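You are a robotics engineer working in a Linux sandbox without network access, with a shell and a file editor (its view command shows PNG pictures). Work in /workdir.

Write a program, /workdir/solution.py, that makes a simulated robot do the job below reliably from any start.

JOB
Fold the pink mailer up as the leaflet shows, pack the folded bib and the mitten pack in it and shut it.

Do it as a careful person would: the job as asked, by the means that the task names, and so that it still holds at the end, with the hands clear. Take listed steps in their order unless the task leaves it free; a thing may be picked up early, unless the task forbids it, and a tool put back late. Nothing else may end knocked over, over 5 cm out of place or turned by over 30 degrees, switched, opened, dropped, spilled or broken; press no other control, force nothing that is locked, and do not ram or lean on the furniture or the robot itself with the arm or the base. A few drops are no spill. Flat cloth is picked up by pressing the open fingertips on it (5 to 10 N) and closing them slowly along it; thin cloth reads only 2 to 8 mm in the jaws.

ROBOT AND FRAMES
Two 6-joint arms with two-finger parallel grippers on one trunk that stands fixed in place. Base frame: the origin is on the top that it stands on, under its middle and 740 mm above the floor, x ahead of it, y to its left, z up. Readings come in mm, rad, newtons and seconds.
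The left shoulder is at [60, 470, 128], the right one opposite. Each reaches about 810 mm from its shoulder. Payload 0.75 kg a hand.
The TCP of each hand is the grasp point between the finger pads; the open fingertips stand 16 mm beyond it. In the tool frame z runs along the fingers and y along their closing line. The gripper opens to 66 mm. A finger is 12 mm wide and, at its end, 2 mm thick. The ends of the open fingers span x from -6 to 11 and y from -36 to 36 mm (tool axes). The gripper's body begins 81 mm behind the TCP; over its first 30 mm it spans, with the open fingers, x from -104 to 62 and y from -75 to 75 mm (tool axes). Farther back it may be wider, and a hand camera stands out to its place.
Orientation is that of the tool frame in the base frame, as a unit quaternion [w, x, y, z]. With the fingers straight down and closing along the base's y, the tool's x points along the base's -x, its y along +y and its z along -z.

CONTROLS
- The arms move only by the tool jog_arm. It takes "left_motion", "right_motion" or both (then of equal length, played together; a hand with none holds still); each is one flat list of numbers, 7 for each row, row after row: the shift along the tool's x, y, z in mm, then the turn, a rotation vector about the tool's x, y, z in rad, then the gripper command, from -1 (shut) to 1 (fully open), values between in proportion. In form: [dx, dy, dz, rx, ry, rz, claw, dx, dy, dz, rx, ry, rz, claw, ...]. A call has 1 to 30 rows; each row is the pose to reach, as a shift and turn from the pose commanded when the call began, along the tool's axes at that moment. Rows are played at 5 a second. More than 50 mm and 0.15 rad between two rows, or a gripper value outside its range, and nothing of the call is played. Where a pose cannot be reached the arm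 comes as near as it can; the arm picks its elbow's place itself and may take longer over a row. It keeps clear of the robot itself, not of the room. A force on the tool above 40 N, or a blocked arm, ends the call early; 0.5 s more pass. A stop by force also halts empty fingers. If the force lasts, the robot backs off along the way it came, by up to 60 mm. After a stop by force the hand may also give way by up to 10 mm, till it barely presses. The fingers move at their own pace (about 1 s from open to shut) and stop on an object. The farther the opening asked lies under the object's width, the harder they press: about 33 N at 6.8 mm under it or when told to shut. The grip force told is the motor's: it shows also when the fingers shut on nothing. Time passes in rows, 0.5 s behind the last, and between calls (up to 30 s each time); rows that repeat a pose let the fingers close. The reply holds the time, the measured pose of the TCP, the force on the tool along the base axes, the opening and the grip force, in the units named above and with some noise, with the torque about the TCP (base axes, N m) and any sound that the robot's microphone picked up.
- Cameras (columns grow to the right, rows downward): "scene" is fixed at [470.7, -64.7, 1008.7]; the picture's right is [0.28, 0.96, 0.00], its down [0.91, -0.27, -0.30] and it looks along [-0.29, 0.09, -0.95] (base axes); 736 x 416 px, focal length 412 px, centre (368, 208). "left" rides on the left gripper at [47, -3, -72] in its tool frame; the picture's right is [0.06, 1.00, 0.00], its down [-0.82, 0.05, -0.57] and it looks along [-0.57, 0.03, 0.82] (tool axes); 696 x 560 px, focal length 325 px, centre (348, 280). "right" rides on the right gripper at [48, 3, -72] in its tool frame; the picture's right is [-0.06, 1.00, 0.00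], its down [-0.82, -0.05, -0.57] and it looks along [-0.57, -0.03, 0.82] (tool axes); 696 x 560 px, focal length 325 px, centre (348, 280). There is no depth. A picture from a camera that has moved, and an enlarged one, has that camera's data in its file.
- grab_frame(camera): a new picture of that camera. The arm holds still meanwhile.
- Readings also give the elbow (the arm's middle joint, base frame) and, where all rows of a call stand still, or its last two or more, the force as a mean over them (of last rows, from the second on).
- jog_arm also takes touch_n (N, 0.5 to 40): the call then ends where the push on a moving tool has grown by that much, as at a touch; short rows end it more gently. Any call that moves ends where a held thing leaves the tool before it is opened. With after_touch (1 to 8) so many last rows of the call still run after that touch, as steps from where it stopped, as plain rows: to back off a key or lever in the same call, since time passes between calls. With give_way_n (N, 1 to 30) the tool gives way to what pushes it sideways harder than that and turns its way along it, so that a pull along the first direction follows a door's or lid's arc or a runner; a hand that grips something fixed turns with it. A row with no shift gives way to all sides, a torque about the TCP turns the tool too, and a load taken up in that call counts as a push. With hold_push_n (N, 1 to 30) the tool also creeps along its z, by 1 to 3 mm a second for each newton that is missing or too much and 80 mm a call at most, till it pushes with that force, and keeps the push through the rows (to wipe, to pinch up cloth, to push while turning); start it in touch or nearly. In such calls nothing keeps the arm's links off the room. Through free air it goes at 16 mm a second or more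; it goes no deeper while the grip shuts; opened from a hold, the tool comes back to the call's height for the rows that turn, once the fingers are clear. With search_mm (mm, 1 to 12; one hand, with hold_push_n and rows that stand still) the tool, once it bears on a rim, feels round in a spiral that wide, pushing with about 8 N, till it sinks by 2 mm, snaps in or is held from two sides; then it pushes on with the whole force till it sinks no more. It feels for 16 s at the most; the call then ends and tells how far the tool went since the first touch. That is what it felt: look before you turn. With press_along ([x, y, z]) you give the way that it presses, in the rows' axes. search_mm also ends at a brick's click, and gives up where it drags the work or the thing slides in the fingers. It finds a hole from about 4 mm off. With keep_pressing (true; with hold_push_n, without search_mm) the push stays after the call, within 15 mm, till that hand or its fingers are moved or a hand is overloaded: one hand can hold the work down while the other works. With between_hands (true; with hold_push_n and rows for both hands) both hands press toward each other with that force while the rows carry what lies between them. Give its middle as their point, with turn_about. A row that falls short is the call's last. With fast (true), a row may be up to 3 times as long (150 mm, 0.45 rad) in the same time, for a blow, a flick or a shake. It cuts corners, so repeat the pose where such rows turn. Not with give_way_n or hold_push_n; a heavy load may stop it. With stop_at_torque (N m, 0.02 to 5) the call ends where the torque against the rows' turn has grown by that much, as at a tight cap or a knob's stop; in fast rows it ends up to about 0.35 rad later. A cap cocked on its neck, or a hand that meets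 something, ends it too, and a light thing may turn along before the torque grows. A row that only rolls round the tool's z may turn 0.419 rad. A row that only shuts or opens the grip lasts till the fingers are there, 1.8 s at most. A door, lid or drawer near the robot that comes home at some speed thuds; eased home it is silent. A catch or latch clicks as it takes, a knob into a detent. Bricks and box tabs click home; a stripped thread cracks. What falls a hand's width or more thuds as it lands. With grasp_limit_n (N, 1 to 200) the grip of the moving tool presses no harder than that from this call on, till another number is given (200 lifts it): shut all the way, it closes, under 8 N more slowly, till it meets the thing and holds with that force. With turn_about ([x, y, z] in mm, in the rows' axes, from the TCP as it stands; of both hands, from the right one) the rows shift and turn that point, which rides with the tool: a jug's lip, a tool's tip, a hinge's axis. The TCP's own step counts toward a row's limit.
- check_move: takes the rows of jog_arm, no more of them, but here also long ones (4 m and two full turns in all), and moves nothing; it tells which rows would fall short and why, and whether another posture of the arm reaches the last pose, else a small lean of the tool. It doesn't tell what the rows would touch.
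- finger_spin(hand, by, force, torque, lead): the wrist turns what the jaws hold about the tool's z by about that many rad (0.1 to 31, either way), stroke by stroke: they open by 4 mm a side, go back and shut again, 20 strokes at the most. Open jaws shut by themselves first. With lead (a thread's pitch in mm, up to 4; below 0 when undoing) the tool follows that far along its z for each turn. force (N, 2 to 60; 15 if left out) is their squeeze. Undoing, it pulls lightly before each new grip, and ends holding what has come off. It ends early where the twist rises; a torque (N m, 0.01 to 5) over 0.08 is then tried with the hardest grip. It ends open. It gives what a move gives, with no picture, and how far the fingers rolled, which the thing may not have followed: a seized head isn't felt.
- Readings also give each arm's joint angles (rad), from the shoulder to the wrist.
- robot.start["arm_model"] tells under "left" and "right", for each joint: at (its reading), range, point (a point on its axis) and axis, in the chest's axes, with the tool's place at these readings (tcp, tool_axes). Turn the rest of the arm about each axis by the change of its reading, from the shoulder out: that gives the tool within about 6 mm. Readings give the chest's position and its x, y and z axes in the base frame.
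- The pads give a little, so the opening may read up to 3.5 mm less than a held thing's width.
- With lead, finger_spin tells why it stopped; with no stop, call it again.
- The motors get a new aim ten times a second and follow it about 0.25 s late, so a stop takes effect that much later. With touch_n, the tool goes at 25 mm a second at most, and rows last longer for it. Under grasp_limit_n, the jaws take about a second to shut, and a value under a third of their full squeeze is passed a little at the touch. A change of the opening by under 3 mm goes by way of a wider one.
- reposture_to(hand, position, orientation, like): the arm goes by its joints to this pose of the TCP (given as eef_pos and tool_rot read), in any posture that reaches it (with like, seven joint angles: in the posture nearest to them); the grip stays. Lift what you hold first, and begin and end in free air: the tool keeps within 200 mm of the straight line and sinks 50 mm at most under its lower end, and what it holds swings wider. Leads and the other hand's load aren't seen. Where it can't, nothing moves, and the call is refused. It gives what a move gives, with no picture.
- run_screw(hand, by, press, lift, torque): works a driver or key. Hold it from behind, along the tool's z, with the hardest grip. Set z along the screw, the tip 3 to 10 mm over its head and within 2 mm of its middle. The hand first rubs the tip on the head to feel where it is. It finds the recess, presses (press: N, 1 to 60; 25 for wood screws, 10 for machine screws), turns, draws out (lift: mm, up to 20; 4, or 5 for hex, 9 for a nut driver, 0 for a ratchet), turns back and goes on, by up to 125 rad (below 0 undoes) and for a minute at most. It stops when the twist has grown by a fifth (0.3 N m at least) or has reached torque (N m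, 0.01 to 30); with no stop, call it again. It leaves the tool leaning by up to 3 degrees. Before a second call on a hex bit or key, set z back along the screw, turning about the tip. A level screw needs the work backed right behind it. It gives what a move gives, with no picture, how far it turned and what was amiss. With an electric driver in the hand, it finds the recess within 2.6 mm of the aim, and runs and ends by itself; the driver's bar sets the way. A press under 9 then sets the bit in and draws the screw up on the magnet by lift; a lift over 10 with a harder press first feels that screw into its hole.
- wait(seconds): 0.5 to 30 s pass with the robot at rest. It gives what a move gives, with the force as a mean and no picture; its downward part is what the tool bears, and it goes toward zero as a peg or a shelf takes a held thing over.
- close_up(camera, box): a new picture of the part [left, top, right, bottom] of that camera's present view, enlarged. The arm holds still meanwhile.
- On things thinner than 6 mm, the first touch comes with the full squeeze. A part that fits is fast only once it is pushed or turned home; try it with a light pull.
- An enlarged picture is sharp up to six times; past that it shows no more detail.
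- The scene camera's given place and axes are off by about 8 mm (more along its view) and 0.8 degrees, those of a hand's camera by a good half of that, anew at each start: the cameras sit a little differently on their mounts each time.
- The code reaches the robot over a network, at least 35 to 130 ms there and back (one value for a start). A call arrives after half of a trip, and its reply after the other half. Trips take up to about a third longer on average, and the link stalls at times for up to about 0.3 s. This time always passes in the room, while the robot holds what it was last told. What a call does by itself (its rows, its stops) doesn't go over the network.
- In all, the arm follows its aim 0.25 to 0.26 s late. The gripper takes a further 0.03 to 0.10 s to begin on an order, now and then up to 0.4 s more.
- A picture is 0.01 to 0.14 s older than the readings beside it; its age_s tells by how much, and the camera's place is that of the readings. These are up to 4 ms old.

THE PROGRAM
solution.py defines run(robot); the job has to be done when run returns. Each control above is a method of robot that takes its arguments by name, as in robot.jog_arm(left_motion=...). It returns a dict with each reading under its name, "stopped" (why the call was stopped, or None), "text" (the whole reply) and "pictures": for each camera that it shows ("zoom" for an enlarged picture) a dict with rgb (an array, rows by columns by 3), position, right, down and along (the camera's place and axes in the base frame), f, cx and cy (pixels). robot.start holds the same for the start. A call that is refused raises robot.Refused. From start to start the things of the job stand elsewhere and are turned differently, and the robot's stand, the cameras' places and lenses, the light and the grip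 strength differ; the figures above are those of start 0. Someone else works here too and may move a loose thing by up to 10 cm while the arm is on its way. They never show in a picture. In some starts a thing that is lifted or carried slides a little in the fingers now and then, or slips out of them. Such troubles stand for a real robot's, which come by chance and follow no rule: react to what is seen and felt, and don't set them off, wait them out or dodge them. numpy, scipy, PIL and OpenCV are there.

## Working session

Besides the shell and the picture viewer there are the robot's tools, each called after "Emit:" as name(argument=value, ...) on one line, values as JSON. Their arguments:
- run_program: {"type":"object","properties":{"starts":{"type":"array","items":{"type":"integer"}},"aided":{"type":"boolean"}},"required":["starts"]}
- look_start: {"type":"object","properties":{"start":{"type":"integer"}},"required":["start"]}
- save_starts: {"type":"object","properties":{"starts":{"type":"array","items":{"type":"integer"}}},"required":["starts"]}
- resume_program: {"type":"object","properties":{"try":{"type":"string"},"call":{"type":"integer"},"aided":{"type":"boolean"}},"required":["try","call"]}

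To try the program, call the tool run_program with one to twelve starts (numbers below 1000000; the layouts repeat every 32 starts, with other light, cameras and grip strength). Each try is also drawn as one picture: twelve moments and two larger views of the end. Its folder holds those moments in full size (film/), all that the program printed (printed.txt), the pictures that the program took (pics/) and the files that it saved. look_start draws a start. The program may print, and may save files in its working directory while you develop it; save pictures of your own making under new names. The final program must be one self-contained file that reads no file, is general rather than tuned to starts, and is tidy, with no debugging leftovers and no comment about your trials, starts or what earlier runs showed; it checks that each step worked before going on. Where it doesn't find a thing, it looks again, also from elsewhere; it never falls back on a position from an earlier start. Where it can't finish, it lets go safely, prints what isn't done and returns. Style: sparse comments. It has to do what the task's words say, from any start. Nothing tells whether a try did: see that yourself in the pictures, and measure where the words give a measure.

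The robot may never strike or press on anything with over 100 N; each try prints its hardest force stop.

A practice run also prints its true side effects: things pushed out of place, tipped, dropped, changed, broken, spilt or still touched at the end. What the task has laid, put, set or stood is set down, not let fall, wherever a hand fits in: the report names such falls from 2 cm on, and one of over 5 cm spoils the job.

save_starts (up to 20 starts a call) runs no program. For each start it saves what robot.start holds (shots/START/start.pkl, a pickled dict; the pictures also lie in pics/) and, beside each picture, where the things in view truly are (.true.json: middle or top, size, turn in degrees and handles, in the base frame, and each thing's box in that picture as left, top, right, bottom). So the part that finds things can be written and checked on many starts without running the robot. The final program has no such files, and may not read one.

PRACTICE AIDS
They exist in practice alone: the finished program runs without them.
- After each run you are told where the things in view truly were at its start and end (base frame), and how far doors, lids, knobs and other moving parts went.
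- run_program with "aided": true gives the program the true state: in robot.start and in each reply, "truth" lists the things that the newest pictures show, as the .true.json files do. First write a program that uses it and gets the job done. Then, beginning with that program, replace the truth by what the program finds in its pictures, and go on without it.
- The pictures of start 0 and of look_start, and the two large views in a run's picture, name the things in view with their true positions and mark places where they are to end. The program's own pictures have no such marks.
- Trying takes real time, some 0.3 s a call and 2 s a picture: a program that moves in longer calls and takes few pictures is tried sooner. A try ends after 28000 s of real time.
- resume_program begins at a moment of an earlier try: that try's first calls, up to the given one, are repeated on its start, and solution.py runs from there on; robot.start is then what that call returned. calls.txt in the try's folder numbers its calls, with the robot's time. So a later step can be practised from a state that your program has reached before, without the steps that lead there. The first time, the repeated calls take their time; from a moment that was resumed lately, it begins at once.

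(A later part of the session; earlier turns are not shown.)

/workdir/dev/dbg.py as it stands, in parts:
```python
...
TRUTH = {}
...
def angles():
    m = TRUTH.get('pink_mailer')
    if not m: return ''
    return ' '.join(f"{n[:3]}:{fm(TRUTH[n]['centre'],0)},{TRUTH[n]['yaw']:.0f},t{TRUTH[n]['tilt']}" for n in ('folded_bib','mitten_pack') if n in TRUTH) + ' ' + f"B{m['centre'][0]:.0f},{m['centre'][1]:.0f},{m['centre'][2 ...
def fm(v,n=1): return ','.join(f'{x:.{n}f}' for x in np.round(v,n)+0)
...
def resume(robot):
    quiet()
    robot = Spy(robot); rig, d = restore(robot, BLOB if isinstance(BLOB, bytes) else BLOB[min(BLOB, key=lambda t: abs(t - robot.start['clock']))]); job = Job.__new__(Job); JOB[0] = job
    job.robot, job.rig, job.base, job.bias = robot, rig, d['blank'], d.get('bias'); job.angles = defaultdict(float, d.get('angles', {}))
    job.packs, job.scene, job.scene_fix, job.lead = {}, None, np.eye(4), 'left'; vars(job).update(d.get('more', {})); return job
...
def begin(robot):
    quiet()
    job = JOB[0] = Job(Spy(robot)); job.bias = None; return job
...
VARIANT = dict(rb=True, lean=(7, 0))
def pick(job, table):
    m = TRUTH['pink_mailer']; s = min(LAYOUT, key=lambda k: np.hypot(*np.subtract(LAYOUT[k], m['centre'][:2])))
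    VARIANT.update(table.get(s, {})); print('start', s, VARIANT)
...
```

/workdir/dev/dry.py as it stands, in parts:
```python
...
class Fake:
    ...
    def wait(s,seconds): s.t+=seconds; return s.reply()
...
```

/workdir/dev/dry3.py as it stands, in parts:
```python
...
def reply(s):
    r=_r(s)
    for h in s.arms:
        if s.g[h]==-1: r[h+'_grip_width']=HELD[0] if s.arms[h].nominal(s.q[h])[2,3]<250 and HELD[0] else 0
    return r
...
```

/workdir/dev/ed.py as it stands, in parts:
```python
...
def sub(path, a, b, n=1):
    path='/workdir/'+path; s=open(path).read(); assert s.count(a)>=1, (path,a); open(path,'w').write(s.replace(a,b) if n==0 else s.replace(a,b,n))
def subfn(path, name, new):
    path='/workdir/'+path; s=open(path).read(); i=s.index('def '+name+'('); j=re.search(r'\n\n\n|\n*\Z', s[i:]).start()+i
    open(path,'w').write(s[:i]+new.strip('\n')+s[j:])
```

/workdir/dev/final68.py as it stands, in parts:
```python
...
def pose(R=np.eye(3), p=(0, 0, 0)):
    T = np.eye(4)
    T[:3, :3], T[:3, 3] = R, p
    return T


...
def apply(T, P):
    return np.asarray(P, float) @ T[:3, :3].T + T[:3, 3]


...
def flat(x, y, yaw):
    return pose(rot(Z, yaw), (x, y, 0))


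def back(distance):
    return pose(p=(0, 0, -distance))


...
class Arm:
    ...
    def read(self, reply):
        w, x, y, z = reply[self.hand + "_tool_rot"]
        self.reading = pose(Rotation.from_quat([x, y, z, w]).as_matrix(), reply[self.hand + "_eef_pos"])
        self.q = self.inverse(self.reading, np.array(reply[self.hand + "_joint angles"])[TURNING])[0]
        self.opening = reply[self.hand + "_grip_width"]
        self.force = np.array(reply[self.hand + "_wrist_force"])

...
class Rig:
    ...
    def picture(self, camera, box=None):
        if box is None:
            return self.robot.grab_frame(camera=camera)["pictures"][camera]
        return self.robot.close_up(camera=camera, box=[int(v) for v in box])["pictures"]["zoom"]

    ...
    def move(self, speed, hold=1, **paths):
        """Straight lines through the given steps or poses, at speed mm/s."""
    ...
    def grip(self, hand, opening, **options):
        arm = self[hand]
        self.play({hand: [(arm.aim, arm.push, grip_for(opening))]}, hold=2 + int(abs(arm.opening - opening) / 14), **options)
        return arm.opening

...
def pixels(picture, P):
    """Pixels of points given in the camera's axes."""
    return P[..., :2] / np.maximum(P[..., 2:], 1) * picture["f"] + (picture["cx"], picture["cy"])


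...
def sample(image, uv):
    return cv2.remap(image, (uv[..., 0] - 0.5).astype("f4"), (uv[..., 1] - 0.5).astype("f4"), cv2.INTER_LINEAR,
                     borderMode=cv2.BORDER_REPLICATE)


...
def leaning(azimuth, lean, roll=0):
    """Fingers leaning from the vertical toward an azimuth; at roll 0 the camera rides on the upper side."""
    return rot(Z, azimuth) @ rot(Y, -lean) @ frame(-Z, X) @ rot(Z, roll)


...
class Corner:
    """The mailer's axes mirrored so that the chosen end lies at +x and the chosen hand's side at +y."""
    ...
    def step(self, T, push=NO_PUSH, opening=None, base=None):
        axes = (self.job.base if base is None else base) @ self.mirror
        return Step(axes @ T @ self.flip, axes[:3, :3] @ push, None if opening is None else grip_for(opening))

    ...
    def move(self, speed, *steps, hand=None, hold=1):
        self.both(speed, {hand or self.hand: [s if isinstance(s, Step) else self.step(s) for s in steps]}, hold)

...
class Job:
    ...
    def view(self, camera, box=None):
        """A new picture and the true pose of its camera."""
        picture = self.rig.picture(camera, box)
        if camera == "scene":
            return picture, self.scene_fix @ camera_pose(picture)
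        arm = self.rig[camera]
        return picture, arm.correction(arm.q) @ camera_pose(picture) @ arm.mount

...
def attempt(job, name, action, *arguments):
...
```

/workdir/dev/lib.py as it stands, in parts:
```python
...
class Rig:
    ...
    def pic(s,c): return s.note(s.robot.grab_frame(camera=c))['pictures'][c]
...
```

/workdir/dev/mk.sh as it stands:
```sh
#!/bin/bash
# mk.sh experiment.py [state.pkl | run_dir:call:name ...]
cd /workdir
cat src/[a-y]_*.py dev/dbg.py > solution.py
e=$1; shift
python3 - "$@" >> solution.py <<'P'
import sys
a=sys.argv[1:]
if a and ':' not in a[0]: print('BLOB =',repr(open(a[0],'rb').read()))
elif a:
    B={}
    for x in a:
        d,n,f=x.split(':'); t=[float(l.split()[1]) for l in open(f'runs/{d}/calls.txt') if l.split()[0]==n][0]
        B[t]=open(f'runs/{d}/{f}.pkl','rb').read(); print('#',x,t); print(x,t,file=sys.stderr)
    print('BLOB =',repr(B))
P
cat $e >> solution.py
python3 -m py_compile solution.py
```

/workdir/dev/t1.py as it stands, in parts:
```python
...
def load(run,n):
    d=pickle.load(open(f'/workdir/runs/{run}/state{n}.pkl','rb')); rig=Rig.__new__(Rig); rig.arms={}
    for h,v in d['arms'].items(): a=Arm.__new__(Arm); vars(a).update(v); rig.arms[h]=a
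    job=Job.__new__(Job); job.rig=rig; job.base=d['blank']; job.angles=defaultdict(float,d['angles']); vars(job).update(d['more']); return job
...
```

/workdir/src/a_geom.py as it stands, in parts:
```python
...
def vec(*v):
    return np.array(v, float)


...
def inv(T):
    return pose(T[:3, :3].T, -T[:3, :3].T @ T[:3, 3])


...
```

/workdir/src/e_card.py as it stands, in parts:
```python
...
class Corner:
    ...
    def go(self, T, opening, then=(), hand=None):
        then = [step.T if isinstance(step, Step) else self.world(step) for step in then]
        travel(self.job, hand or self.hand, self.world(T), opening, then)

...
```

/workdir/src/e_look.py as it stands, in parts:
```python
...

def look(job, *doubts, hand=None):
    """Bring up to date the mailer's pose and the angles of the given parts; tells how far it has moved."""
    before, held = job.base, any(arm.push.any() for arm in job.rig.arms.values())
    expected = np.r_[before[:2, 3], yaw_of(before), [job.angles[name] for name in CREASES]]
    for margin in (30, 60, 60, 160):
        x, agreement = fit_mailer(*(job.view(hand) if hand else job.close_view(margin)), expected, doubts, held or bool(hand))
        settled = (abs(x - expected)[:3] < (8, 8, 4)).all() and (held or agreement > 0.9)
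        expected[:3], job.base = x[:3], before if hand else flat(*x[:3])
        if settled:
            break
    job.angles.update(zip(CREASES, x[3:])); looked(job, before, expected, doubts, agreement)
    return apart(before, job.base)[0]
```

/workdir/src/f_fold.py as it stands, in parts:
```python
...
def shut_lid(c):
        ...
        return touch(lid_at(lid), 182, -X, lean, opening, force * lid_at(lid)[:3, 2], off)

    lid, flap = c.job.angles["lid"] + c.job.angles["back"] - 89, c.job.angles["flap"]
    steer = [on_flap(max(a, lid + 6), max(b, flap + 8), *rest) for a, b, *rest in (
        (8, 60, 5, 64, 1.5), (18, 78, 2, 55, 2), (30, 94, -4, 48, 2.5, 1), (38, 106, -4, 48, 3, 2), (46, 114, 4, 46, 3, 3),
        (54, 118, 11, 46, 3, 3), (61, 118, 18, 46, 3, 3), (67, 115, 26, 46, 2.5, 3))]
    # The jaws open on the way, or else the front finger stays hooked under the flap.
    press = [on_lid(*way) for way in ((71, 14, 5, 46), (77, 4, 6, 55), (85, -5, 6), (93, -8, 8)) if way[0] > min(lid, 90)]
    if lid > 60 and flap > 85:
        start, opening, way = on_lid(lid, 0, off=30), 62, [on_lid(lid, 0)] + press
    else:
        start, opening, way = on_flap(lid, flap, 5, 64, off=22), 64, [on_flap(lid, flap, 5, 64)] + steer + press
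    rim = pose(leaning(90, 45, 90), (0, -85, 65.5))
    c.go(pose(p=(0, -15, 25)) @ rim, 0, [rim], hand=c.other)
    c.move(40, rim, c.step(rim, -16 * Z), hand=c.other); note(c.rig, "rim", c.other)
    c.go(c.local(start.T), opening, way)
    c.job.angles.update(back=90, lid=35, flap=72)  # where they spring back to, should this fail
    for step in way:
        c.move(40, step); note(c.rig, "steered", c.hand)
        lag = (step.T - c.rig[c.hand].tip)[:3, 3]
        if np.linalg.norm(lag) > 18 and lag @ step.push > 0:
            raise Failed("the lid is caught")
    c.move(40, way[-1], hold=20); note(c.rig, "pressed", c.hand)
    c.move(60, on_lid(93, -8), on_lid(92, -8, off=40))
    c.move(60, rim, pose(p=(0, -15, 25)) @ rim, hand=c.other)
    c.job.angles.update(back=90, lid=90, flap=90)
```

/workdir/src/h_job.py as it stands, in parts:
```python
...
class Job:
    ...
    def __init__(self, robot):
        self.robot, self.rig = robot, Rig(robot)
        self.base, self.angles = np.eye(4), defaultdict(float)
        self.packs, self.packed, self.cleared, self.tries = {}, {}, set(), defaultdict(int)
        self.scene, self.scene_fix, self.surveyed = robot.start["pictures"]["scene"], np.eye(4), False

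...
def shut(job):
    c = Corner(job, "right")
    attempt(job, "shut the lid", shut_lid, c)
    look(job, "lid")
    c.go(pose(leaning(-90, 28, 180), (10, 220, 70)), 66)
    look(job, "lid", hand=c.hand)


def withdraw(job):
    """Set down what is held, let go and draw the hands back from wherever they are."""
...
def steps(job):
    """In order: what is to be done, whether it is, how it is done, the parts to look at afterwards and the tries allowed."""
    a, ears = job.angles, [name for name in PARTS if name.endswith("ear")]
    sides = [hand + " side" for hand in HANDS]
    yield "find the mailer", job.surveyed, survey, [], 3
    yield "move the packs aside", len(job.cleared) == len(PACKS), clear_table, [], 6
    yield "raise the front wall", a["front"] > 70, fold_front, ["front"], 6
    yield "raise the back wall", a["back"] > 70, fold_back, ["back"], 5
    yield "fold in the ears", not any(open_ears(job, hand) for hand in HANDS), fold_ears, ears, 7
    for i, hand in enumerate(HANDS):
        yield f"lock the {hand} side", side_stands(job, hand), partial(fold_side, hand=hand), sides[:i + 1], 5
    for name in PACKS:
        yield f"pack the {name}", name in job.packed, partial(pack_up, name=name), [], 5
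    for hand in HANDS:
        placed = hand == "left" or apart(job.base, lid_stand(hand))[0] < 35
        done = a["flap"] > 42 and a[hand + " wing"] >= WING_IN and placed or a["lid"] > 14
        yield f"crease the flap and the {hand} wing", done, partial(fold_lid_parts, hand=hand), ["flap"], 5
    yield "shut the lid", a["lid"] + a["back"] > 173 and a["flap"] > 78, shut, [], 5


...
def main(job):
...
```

View /workdir/dev/t1.png

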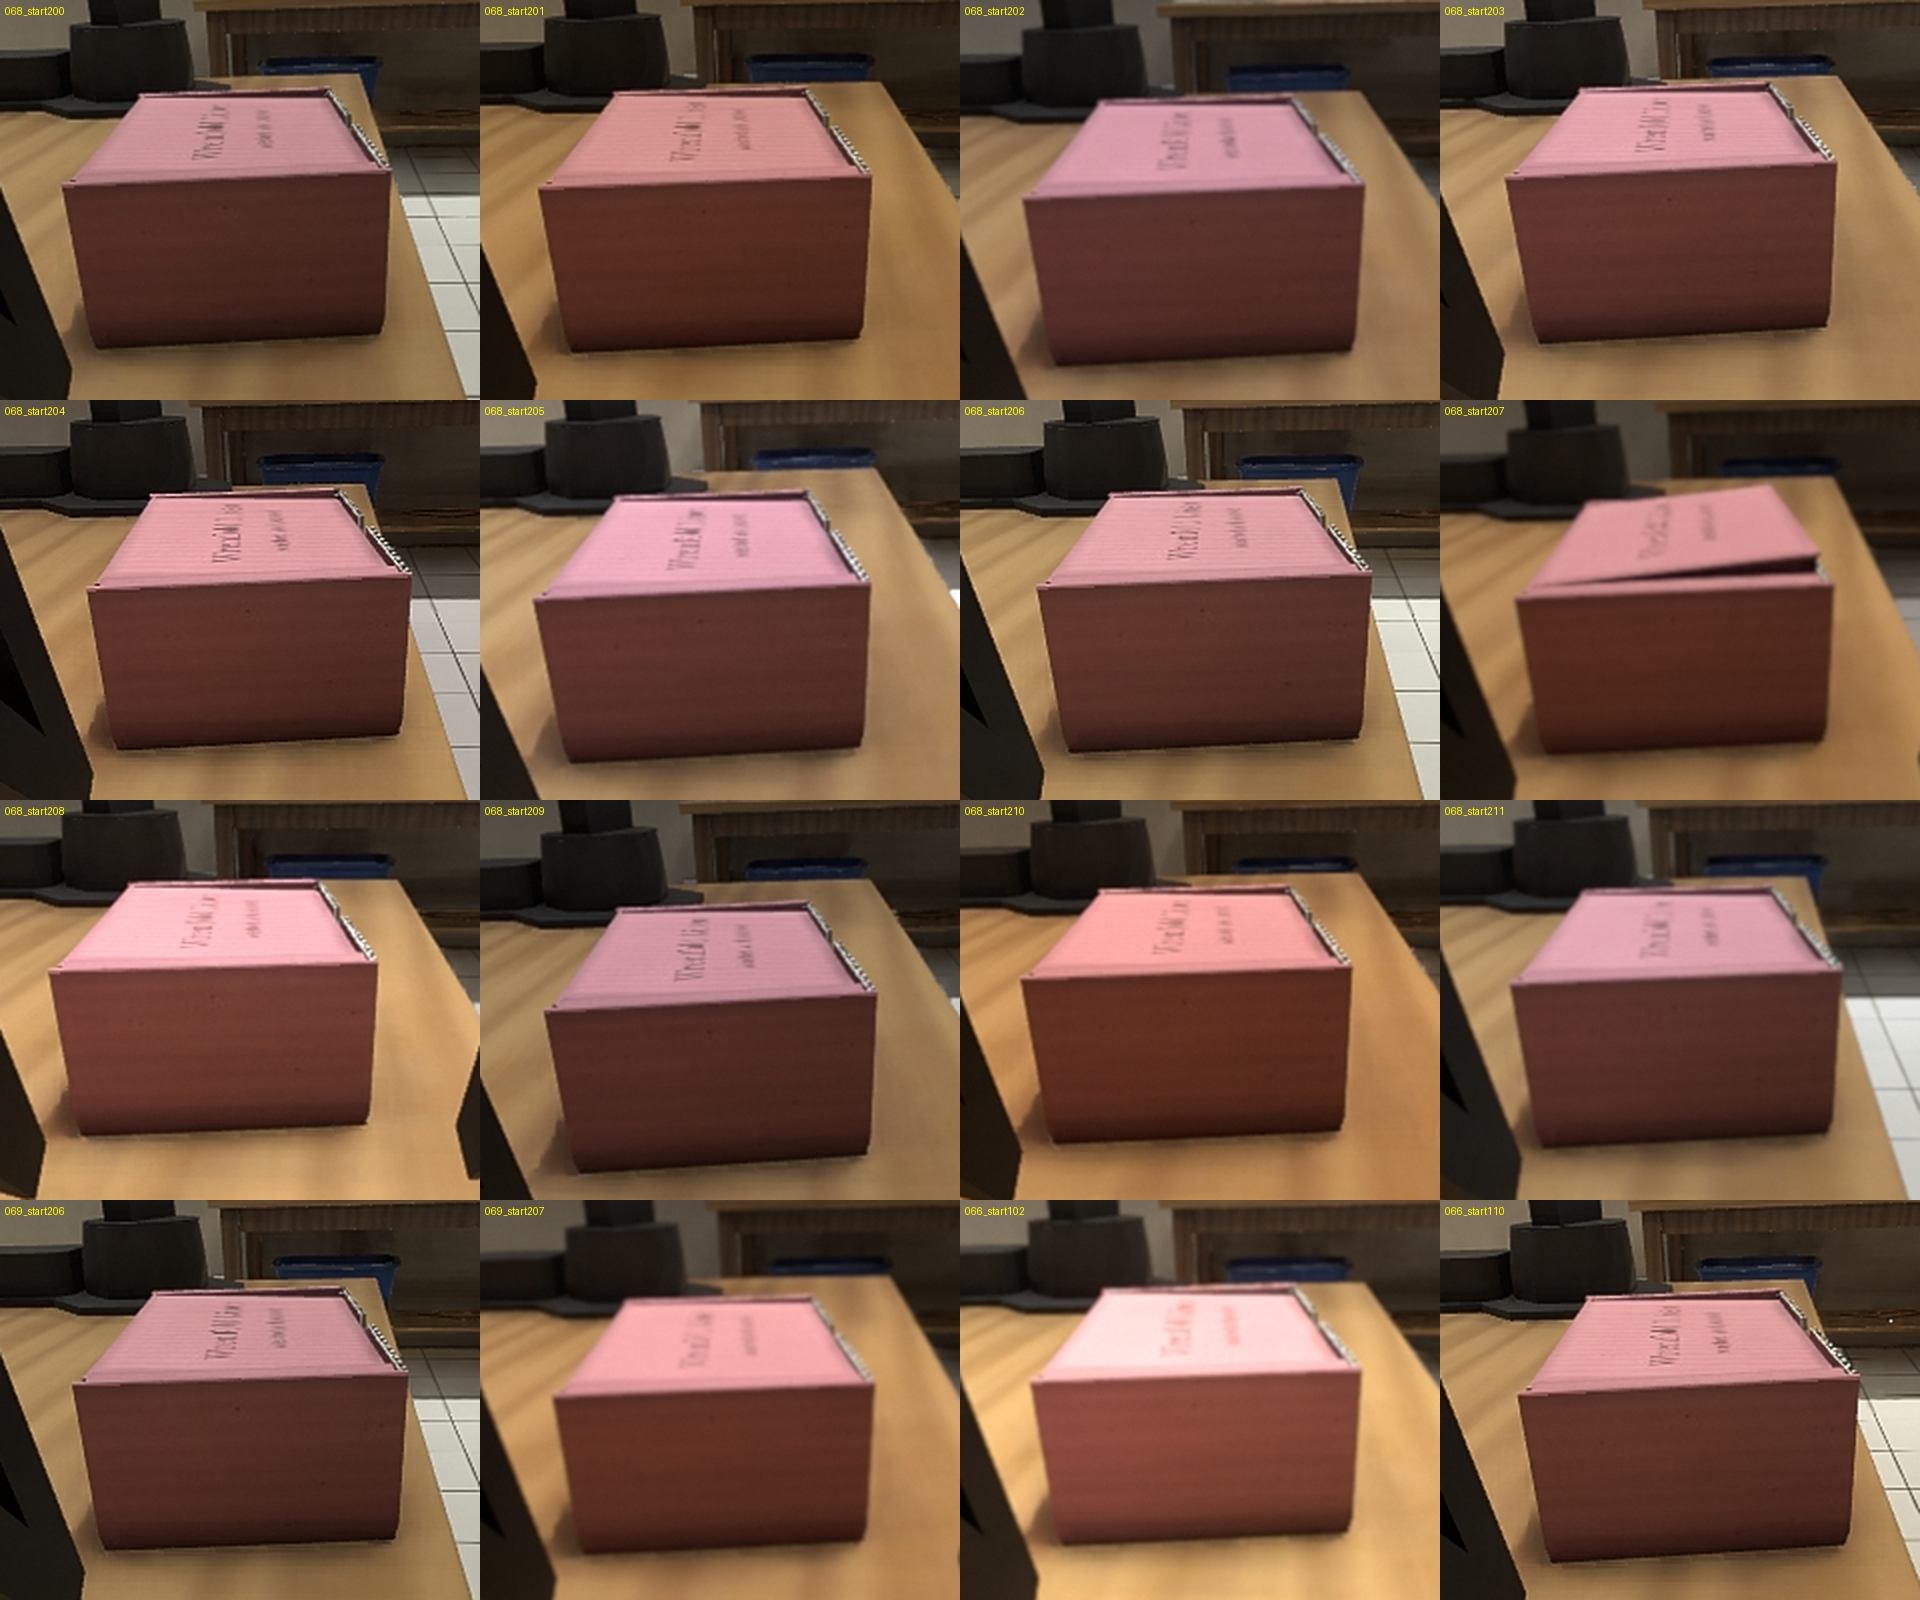

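```bash
cd /workdir && cat dev/ed.py && python3 - <<'E'
import sys; sys.path.insert(0,'dev')
from ed import *
sub('src/e_look.py','''def look(job, *doubts, hand=None):''','''def lid_gap(picture, camera):
    """Height of the dark wedge between the right wall's rim and a lid that stands ajar; camera in the mailer's axes."""
    grid = np.dstack(np.meshgrid(np.arange(22, 36.0), -77, np.arange(52, 82, 0.5), indexing="ij")).reshape(14, 3, -1)
    light = np.percentile(sample(picture["rgb"][..., 0].astype("f4"), pixels(picture, apply(inv(camera), grid.swapaxes(1, 2)))), 70, axis=0)
    shade = 1 - light / np.maximum.accumulate(light + 1)
    return 0.5 * (shade > 0.25).sum()


def look(job, *doubts, hand=None):''')
subfn('src/e_look.py','lid_gap','''def lid_gap(picture, camera):
    """Height of the dark wedge between the right wall's rim and a lid that stands ajar; camera in the mailer's axes."""
    grid = vec(*[[(x, -77, z) for z in np.arange(52, 82, 0.5)] for x in range(22, 36)])
    light = np.percentile(sample(picture["rgb"][..., 0], pixels(picture, apply(inv(camera), grid))), 70, axis=0) + 1
    return 0.5 * (light < 0.75 * np.maximum.accumulate(light)).sum()
''')
E
cat src/[a-y]_*.py dev/dbg.py > /tmp/lib.py; cat > dev/g1.py <<'E'
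exec(open('/tmp/lib.py').read())
import glob, json
from PIL import Image
ref=None
for r in sorted(glob.glob('runs/066_*')+glob.glob('runs/069_*')):
    f=sorted(glob.glob(r+'/see*.pkl'))
    if not f: continue
    d=pickle.load(open(f[-1],'rb')); (pic,cam,exp,*_),res=d['fits'][0]
    loc=inv(flat(*exp[:3]))@cam; ref=loc
    print(r, fm(loc[:3,3]), lid_gap(pic,loc), [lid_gap(pic,pose(p=v)@loc) for v in np.r_[np.eye(3)*4,np.eye(3)*-4]])
for r in sorted(glob.glob('runs/068_*')):
    f=sorted(glob.glob(r+'/pics/*right.png'))[-1]; pic=json.load(open(f[:-3]+'json')); pic['rgb']=np.array(Image.open(f).convert('RGB'))
    print(r, lid_gap(pic,ref), [lid_gap(pic,pose(p=v)@ref) for v in np.r_[np.eye(3)*4,np.eye(3)*-4]])
E
python3 dev/g1.py
```

```text
import re
def sub(path, a, b, n=1):
    path='/workdir/'+path; s=open(path).read(); assert s.count(a)>=1, (path,a); open(path,'w').write(s.replace(a,b) if n==0 else s.replace(a,b,n))
def subfn(path, name, new):
    path='/workdir/'+path; s=open(path).read(); i=s.index('def '+name+'('); j=re.search(r'\n\n\n|\n*\Z', s[i:]).start()+i
    open(path,'w').write(s[:i]+new.strip('\n')+s[j:])
runs/066_start100 2.9,-302.9,128.4 0.0 [np.float64(0.0), np.float64(0.0), np.float64(0.0), np.float64(0.0), np.float64(0.0), np.float64(0.0)]
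runs/066_start101 8.2,-313.0,131.9 0.0 [np.float64(0.0), np.float64(0.0), np.float64(0.0), np.float64(0.0), np.float64(0.0), np.float64(0.0)]
runs/066_start102 7.3,-303.9,126.7 0.0 [np.float64(0.0), np.float64(0.0), np.float64(0.0), np.float64(0.0), np.float64(0.0), np.float64(0.0)]
runs/066_start103 9.5,-305.5,131.0 0.0 [np.float64(0.0), np.float64(0.0), np.float64(0.0), np.float64(0.0), np.float64(0.0), np.float64(0.0)]
runs/066_start106 10.8,-304.5,127.8 0.0 [np.float64(0.0), np.float64(0.0), np.float64(0.0), np.float64(0.0), np.float64(0.0), np.float64(0.0)]
runs/066_start110 0.6,-296.2,127.5 0.0 [np.float64(0.0), np.float64(0.0), np.float64(0.0), np.float64(0.0), np.float64(0.0), np.float64(0.0)]
runs/066_start111 7.3,-292.9,125.2 0.0 [np.float64(0.0), np.float64(0.0), np.float64(0.0), np.float64(0.0), np.float64(0.0), np.float64(0.0)]
runs/066_start113 9.4,-298.4,130.2 0.0 [np.float64(0.0), np.float64(0.0), np.float64(0.0), np.float64(0.0), np.float64(0.0), np.float64(0.0)]
runs/066_start114 6.9,-309.2,121.5 0.0 [np.float64(0.0), np.float64(0.0), np.float64(0.0), np.float64(0.0), np.float64(0.0), np.float64(0.5)]
runs/066_start117 9.9,-311.9,133.9 0.0 [np.float64(0.0), np.float64(0.0), np.float64(0.0), np.float64(0.0), np.float64(0.0), np.float64(0.0)]
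runs/066_start126 4.1,-310.3,132.9 0.0 [np.float64(0.0), np.float64(0.0), np.float64(0.0), np.float64(0.0), np.float64(0.0), np.float64(0.0)]
runs/069_start206 8.5,-302.0,126.5 0.0 [np.float64(0.0), np.float64(0.0), np.float64(0.0), np.float64(0.0), np.float64(0.0), np.float64(0.0)]
runs/069_start207 4.4,-308.3,132.6 0.0 [np.float64(0.0), np.float64(0.0), np.float64(0.0), np.float64(0.0), np.float64(0.0), np.float64(0.0)]
runs/068_start200 0.0 [np.float64(0.0), np.float64(0.0), np.float64(0.0), np.float64(0.0), np.float64(0.0), np.float64(0.0)]
runs/068_start201 0.0 [np.float64(0.0), np.float64(0.0), np.float64(0.0), np.float64(0.0), np.float64(0.0), np.float64(0.0)]
runs/068_start202 0.0 [np.float64(0.0), np.float64(0.0), np.float64(0.0), np.float64(0.0), np.float64(0.0), np.float64(0.0)]
runs/068_start203 0.0 [np.float64(0.0), np.float64(0.0), np.float64(0.0), np.float64(0.0), np.float64(0.0), np.float64(0.0)]
runs/068_start204 0.0 [np.float64(0.0), np.float64(0.0), np.float64(0.0), np.float64(0.0), np.float64(0.0), np.float64(0.0)]
runs/068_start205 0.0 [np.float64(0.0), np.float64(0.0), np.float64(0.0), np.float64(0.0), np.float64(0.0), np.float64(0.0)]
runs/068_start206 0.0 [np.float64(0.0), np.float64(0.0), np.float64(0.0), np.float64(0.0), np.float64(0.0), np.float64(0.0)]
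runs/068_start207 6.0 [np.float64(6.0), np.float64(5.5), np.float64(6.0), np.float64(6.5), np.float64(6.0), np.float64(6.0)]
runs/068_start208 0.0 [np.float64(0.0), np.float64(0.0), np.float64(0.0), np.float64(0.0), np.float64(0.0), np.float64(0.0)]
runs/068_start209 0.0 [np.float64(0.0), np.float64(0.0), np.float64(0.0), np.float64(0.0), np.float64(0.0), np.float64(0.0)]
runs/068_start210 0.0 [np.float64(0.0), np.float64(0.0), np.float64(0.0), np.float64(0.0), np.float64(0.0), np.float64(0.0)]
runs/068_start211 0.0 [np.float64(0.0), np.float64(0.0), np.float64(0.0), np.float64(0.0), np.float64(0.0), np.float64(0.0)]
```

```bash
cd /workdir && ls runs/069_start207/state4* && cat > dev/x8.py <<'E'
def peek(job, tag):
    c = Corner(job, 'right'); job.view('scene'); 
    print(tag, 't=%.0f' % job.rig.reply['clock'], {k: TRUTH[k]['now'] for k in ('lid', 'back', 'front', 'tuck_flap', 'Llid_wing', 'Rlid_wing')}, angles()[:70])
def run(robot):
    global note
    job = resume(robot); rig = job.rig; c = Corner(job, 'right'); plain = note; n = [0]
    def note(rig, tag, hand=None, more=None):
        if tag == 'steered':
            job.view('right'); n[0] += 1
        plain(rig, tag, hand, more)
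        if n[0] == 7 and tag == 'steered':
            rig.grip('right', 26); job.view('right'); plain(rig, 'squeezed', hand); job.robot.wait(seconds=2); rig.grip('right', 46)
    attempt(job, 'shut', shut_lid, c); note = plain
    peek(job, 'after'); job.robot.wait(seconds=20); peek(job, 'later')
    look(job, 'lid')
    for secs in (1, 10, 30, 30):
        T = pose(leaning(-90, 20), (38, -10, 62))
        c.go(T @ back(35), 0, [T]); c.move(40, T, c.step(T, -8 * Z)); job.robot.wait(seconds=secs); note(rig, 'press', 'right'); peek(job, 'held')
        c.move(40, T, T @ back(40)); peek(job, 'released %d' % secs); job.robot.wait(seconds=10); peek(job, 'later')
    c.go(pose(leaning(-90, 28, 180), (10, 220, 70)), 66)
    p, cam = job.view('right'); print('gap', lid_gap(p, inv(job.base) @ cam))
E
dev/mk.sh dev/x8.py runs/069_start207/state400.pkl
```

```text
runs/069_start207/state400.pkl
```

Emit:
resume_program(try="069_start207", call=400, aided=true)

```text
start 207: the program ran to its end; ended at 1336 s after 87 calls; force stops 0; side effects: none; picture: runs/071_start207/film.png
truly, at the start (base frame, mm): pink mailer middle [172.0, 69.0, 2.0], turned 121.0 degrees; folded bib middle [103.0, -304.0, 9.0], turned -60.0 degrees; pink mailer inside top [169.0, 66.0, 3.0], turned 121.0 degrees; mitten pack middle [287.0, 310.0, 9.0], turned -11.0 degrees; pink mailer left wall top middle [252.0, -64.0, 2.0], turned to 0.0 degrees (shut 90.0, open 0.0); pink mailer left inner wall middle [270.0, -94.0, 2.0], turned to 0.0 degrees (shut 90.0, open 0.0); pink mailer left outer wall middle [234.0, -34.0, 2.0], turned to -0.0 degrees (shut 90.0, open 0.0); pink mailer left front ear middle [300.0, 18.0, 2.0], turned to -0.0 degrees (shut 90.0, open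 0.0); pink mailer left back ear middle [156.0, -68.0, 2.0], turned to 0.0 degrees (shut 90.0, open 0.0); pink mailer front wall middle [245.0, 112.0, 2.0], turned to 0.0 degrees (shut 90.0, open 0.0); pink mailer back wall middle [99.0, 25.0, 2.0], turned to -0.0 degrees (shut 90.0, open 0.0); pink mailer left lid wing middle [78.0, -105.0, 2.0], turned to 0.0 degrees (shut 90.0, open 0.0); pink mailer right front ear middle [189.0, 205.0, 2.0], turned to -0.0 degrees (shut 90.0, open 0.0); pink mailer lid middle [27.0, -19.0, 2.0], turned to -0.0 degrees (shut 90.0, open 0.0); pink mailer right outer wall middle [111.0, 172.0, 2.0], turned to -0.0 degrees (shut 90.0, open 0.0); pink mailer right wall top middle [93.0, 201.0, 2.0], turned to 0.0 degrees (shut 90.0, open 0.0)
truly, at the end (base frame, mm): pink mailer middle [92.0, 60.0, 2.0], turned 107.0 degrees; folded bib middle [119.0, -31.0, 12.0], turned -77.0 degrees; pink mailer inside top [88.0, 58.0, 3.0], turned 107.0 degrees; mitten pack middle [83.0, 1.0, 29.0], turned -73.0 degrees; pink mailer left inner wall middle [148.0, -119.0, 15.0], turned to 0.2 degrees (shut 90.0, open 0.0); pink mailer left wall top middle [138.0, -88.0, 3.0], turned to 19.9 degrees (shut 90.0, open 0.0); pink mailer left front ear middle [177.0, -28.0, 32.0], turned to -3.6 degrees (shut 90.0, open 0.0); pink mailer left outer wall middle [128.0, -55.0, 2.0], turned to -0.0 degrees (shut 90.0, open 0.0); pink mailer left lid wing middle [91.0, -46.0, 113.0], turned to 0.3 degrees (shut 90.0, open 0.0); pink mailer left back ear middle [68.0, -61.0, 32.0], turned to -10.9 degrees (shut 90.0, open 0.0); pink mailer front wall middle [143.0, 75.0, 33.0], turned to 91.0 degrees (shut 90.0, open 0.0); pink mailer tuck flap middle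 [107.0, 64.0, 168.0], turned to 48.8 degrees (shut 90.0, open 0.0); pink mailer lid middle [61.0, 50.0, 112.0], turned to 24.1 degrees (shut 90.0, open 0.0); pink mailer back wall middle [40.0, 43.0, 33.0], turned to 89.9 degrees (shut 90.0, open 0.0); pink mailer right front ear middle [95.0, 150.0, 31.0], turned to 89.5 degrees (shut 90.0, open 0.0); pink mailer right inner wall middle [68.0, 137.0, 34.0], turned to 95.9 degrees (shut 90.0, open 0.0)
truly, parts that move: pink mailer left wall top turns from 90 (shut) to 0 (open) degrees: 0 at the start, 0 to 20.1 on the way, 19.9 at the end; pink mailer left inner wall turns from 90 (shut) to 0 (open) degrees: 0 at the start, -1 to 13 on the way, 0.2 at the end; pink mailer left outer wall turns from 90 (shut) to 0 (open) degrees: -0 at the start, -0.1 to 3.1 on the way, -0 at the end; pink mailer left front ear turns from 90 (shut) to 0 (open) degrees: -0 at the start, -18.5 to 0.1 on the way, -3.6 at the end; pink mailer left back ear turns from 90 (shut) to 0 (open) degrees: 0 at the start, -28.2 to 0.5 on the way, -10.9 at the end; pink mailer front wall turns from 90 (shut) to 0 (open) degrees: 0 at the start, 0 to 144.9 on the way, 91 at the end; pink mailer back wall turns from 90 (shut) to 0 (open) degrees: -0 at the start, -2.3 to 148.3 on the way, 89.9 at the end; pink mailer left lid wing turns from 90 (shut) to 0 (open) degrees: 0 at the start, -9.2 to 1.4 on the way, 0.3 at the end
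```

```bash
cd /workdir && cut -c1-220 runs/071*/log.txt
```

```text
   TXT ['4.24 times; it has an f, cx and cy of its own']
  restore left 0.4
  restore right 1.1
#5 rim l 0,85,66 e -1,7,-15 P 0,0,-16 F1/3 | fol:206,-29,12,-70,t0 mit:204,7,46,-78,t90 B171,56,2 25° Lback_ear=-11 Lfront_ear=-3 Llid_wing=-1 Ltop=20 Rback_ear=90 Rfront_ear=90 Rinner=99 Rlid_wing=-1 Router=90 Rtop=80 b
#9 steered r -71,30,201 e -4,5,25 P 0,0,0 F1/18 | mit:204,6,46,-78,t90 lid=5
#11 steered r -40,30,189 e 6,2,11 P 1,0,-1 F1/8 | fol:203,-45,12,-70,t0 mit:201,-10,46,-78,t90 B168,39,2 lid=6 tuck_flap=56
#13 steered r -15,30,167 e 0,0,0 P 0,0,-2 F1/6 w55 | fol:202,-57,12,-69,t0 mit:200,-22,46,-77,t90 B165,27,2 26° back=90 lid=10 tuck_flap=84
#15 steered r 4,30,138 e -4,0,-2 P 0,0,-3 F0/5 w48 | fol:202,-61,12,-69,t0 mit:199,-26,46,-77,t90 B165,24,2 25° back=91 lid=14 tuck_flap=99
#17 steered r 7,30,120 e -7,0,-2 P -1,0,-3 F2/6 w48 | lid=20 tuck_flap=110
#19 steered r 11,30,108 e -2,-2,-4 P -1,0,-3 F1/6 w46 | fol:201,-62,12,-69,t0 mit:198,-27,46,-76,t90 B164,23,2 lid=9 tuck_flap=102
#21 steered r 14,30,98 e -5,-2,-5 P -1,0,-3 F1/8 w46 | lid=6 tuck_flap=76
#23 squeezed r 14,30,98 e -5,-1,-5 P -1,0,-3 F2/7 w26 | 
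#27 steered r 17,30,89 e -6,0,-4 P -1,0,-3 F1/9 w46 | lid=10 tuck_flap=72
#29 steered r 22,30,82 e -3,-1,-6 P -1,0,-3 F1/9 w46 | lid=6 tuck_flap=57
#31 steered r 29,30,84 e 9,-7,-9 P 2,0,-5 F1/7 w46 | 
#33 steered r 36,30,81 e 5,-7,-10 P 1,0,-6 F1/9 w56 | 
#35 steered r 41,30,77 e 1,-6,-11 P 1,0,-6 F1/9 w62 | 
#37 steered r 41,30,70 e -4,-7,-14 P 0,0,-8 F1/8 w62 | B163,23,2
#38 pressed r 41,30,70 e -5,-7,-13 P 0,0,-8 F1/7 w62 | fol:201,-63,12,-69,t0 mit:198,-28,46,-76,t90
after t=1146 {'lid': 4.1, 'back': 91.2, 'front': 91.2, 'tuck_flap': 50.8, 'Llid_wing': -1.1, 'Rlid_wing': -1.1} fol:200,-63,12,-69,t0 mit:198,-28,46,-76,t90 B163,23,2 25° Lback_ear=-
later t=1146 {'lid': 4.1, 'back': 91.2, 'front': 91.2, 'tuck_flap': 50.8, 'Llid_wing': -1.1, 'Rlid_wing': -1.1} fol:200,-63,12,-69,t0 mit:198,-28,46,-76,t90 B163,23,2 25° Lback_ear=-
#51 look x4 142,12,26 ag0.88 lid=88 flap=60 ERR -22.2,-11.0,1.1 !lw94/-1 !rfe93/-3 !rbe93/-11 !rw92/-1 !ro90/0 !rt86/20 !ri94/0 | fol:200,-63,12,-69,t0 lid=4 tuck_flap=51
#55 press r 38,10,62 e 4,-6,-3 P 0,0,-8 F1/10 | fol:141,-40,36,-71,t29 mit:98,-13,40,-68,t142 B111,49,28 23° t29 Louter=2 Rinner=96 lid=57 tuck_flap=89
held t=1185 {'lid': 57.2, 'back': 90.8, 'front': 91.2, 'tuck_flap': 89.2, 'Llid_wing': -1.1, 'Rlid_wing': -1.1} fol:141,-40,36,-71,t29 mit:98,-13,40,-68,t142 B111,49,28 23° t29 Lback
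released 1 t=1190 {'lid': 23.9, 'back': 90.7, 'front': 91.2, 'tuck_flap': 52.2, 'Llid_wing': -1.1, 'Rlid_wing': -1.1} fol:150,-37,20,-72,t9 mit:111,-9,33,-68,t163 B119,51,10 22° t9 Lback_e
later t=1190 {'lid': 23.9, 'back': 90.7, 'front': 91.1, 'tuck_flap': 51.3, 'Llid_wing': -1.1, 'Rlid_wing': -1.1} fol:150,-37,19,-72,t8 mit:111,-8,33,-68,t163 B119,51,9 22° t8 Lback_ea
#63 press r 38,10,62 e 10,-8,1 P 0,0,-8 F1/14 | fol:139,-35,32,-69,t23 mit:96,-10,38,-65,t149 B105,53,23 25° t23 Lfront_ear=-4 Louter=3 Rtop=83 back=90 lid=55 tuck_flap=61
held t=1205 {'lid': 55.4, 'back': 90.2, 'front': 91.1, 'tuck_flap': 60.9, 'Llid_wing': -1.1, 'Rlid_wing': -1.1} fol:139,-35,32,-69,t23 mit:96,-10,38,-65,t149 B105,53,23 25° t23 Lback
released 10 t=1219 {'lid': 22.4, 'back': 90.1, 'front': 91.1, 'tuck_flap': 49.1, 'Llid_wing': -1.1, 'Rlid_wing': -1.1} fol:146,-31,15,-68,t3 mit:106,-5,31,-64,t169 B109,55,4 26° t3 Lback_ea
later t=1219 {'lid': 22.4, 'back': 90.1, 'front': 91.1, 'tuck_flap': 46.6, 'Llid_wing': -1.1, 'Rlid_wing': -1.1} fol:146,-31,15,-68,t3 mit:106,-4,31,-64,t169 B109,55,4 26° t3 Lback_ea
#71 press r 38,10,62 e 3,-6,-3 P 0,0,-8 F1/10 | fol:129,-30,21,-71,t10 mit:89,-2,34,-67,t162 B97,59,11 23° t10 Louter=1 Rtop=84 lid=49 tuck_flap=46
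held t=1234 {'lid': 49.2, 'back': 89.9, 'front': 91.0, 'tuck_flap': 45.9, 'Llid_wing': -1.0, 'Rlid_wing': -1.1} fol:129,-30,21,-71,t10 mit:89,-2,34,-67,t162 B97,59,11 23° t10 Lback_e
released 30 t=1268 {'lid': 26.2, 'back': 90.0, 'front': 91.0, 'tuck_flap': 45.7, 'Llid_wing': -1.0, 'Rlid_wing': -1.1} fol:124,-30,12,-72,t0 mit:86,-1,29,-68,t171 B91,58,2 22° Lback_ear=-11
later t=1268 {'lid': 26.1, 'back': 90.0, 'front': 91.0, 'tuck_flap': 45.8, 'Llid_wing': -1.0, 'Rlid_wing': -1.1} fol:124,-30,12,-72,t0 mit:86,-1,29,-68,t171 B91,58,2 22° Lback_ear=-11
#79 press r 38,10,62 e 8,-8,-2 P 0,0,-8 F1/13 | fol:122,-34,19,-77,t8 mit:85,-2,33,-73,t163 B97,57,9 18° t8 lid=46 tuck_flap=44
held t=1284 {'lid': 45.8, 'back': 89.9, 'front': 91.0, 'tuck_flap': 43.6, 'Llid_wing': -1.0, 'Rlid_wing': -1.1} fol:122,-34,19,-77,t8 mit:85,-2,33,-73,t163 B97,57,9 18° t8 Lback_ear=
released 30 t=1317 {'lid': 28.4, 'back': 89.9, 'front': 91.0, 'tuck_flap': 43.8, 'Llid_wing': 0.3, 'Rlid_wing': -1.1} fol:119,-31,12,-77,t0 mit:83,1,29,-73,t168 B92,60,2 17° Lback_ear=-11 
later t=1317 {'lid': 28.4, 'back': 89.9, 'front': 91.0, 'tuck_flap': 43.8, 'Llid_wing': 0.3, 'Rlid_wing': -1.1} fol:119,-31,12,-77,t0 mit:83,1,29,-73,t168 B92,60,2 17° Lback_ear=-11 
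gap 0.0
```

```bash
cd /workdir && python3 - <<'E'
import sys; sys.path.insert(0,'dev')
from ed import *
sub('src/h_job.py','''    look(job, "lid", hand=c.hand)
''','''    look(job, "lid", hand=c.hand)
    picture, camera = job.view(c.hand)
    job.ajar = lid_gap(picture, inv(job.base) @ camera) > 1; note(job.rig, "gap", None, [lid_gap(picture, inv(job.base) @ camera)])
''')
sub('src/h_job.py','''        self.base, self.angles = np.eye(4), defaultdict(float)
''','''        self.base, self.angles, self.ajar = np.eye(4), defaultdict(float), True
''')
sub('src/h_job.py','''a["lid"] + a["back"] > 173 and a["flap"] > 78, shut''','''a["lid"] + a["back"] > 173 and a["flap"] > 78 and not job.ajar, shut''')
sub('src/f_fold.py','if lid > 60 and flap > 85:','if lid > 60 and flap > 78:')
sub('src/f_fold.py','''    c.move(40, way[-1], hold=20); note(c.rig, "pressed", c.hand)
''','''    c.job.robot.wait(seconds=min(30, 5 * c.job.tries["shut the lid"] ** 2)); note(c.rig, "pressed", c.hand)
''')
E
cat > dev/x8.py <<'E'
def peek(job, tag):
    job.view('scene')
    print('   >>', tag, {k: TRUTH[k]['now'] for k in ('lid', 'back', 'front', 'tuck_flap', 'Llid_wing', 'Rlid_wing') if k in TRUTH}, fm(TRUTH['pink_mailer']['centre'], 0))
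def run(robot):
    global note
    job = begin(robot); plain = note; n = [0]
    pick(job, {s: dict(squeeze=(0, 28, 16)[s % 3]) for s in range(32)})
    def note(rig, tag, hand=None, more=None):
        plain(rig, tag, hand, more)
        n[0] += tag == 'steered'
        if n[0] == 7 and tag == 'steered' and VARIANT['squeeze']:
            rig.grip('right', VARIANT['squeeze']); plain(rig, 'squeezed', hand); job.robot.wait(seconds=2); rig.grip('right', 46); plain(rig, 'opened', hand)
        if tag in ('pressed', 'gap'): peek(job, tag)
    main(job)
    job.robot.wait(seconds=30); peek(job, 'later')
E
dev/mk.sh dev/x8.py; grep -n "def shut_lid" -A42 src/f_fold.py | tail -14
```

```text
281-    rim = pose(leaning(90, 45, 90), (0, -85, 65.5))
282-    c.go(pose(p=(0, -15, 25)) @ rim, 0, [rim], hand=c.other)
283-    c.move(40, rim, c.step(rim, -16 * Z), hand=c.other); note(c.rig, "rim", c.other)
284-    c.go(c.local(start.T), opening, way)
285-    c.job.angles.update(back=90, lid=35, flap=72)  # where they spring back to, should this fail
286-    for step in way:
287-        c.move(40, step); note(c.rig, "steered", c.hand)
288-        lag = (step.T - c.rig[c.hand].tip)[:3, 3]
289-        if np.linalg.norm(lag) > 18 and lag @ step.push > 0:
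290-            raise Failed("the lid is caught")
291-    c.job.robot.wait(seconds=min(30, 5 * c.job.tries["shut the lid"] ** 2)); note(c.rig, "pressed", c.hand)
292-    c.move(60, on_lid(93, -8), on_lid(92, -8, off=40))
293-    c.move(60, rim, pose(p=(0, -15, 25)) @ rim, hand=c.other)
294-    c.job.angles.update(back=90, lid=90, flap=90)
```

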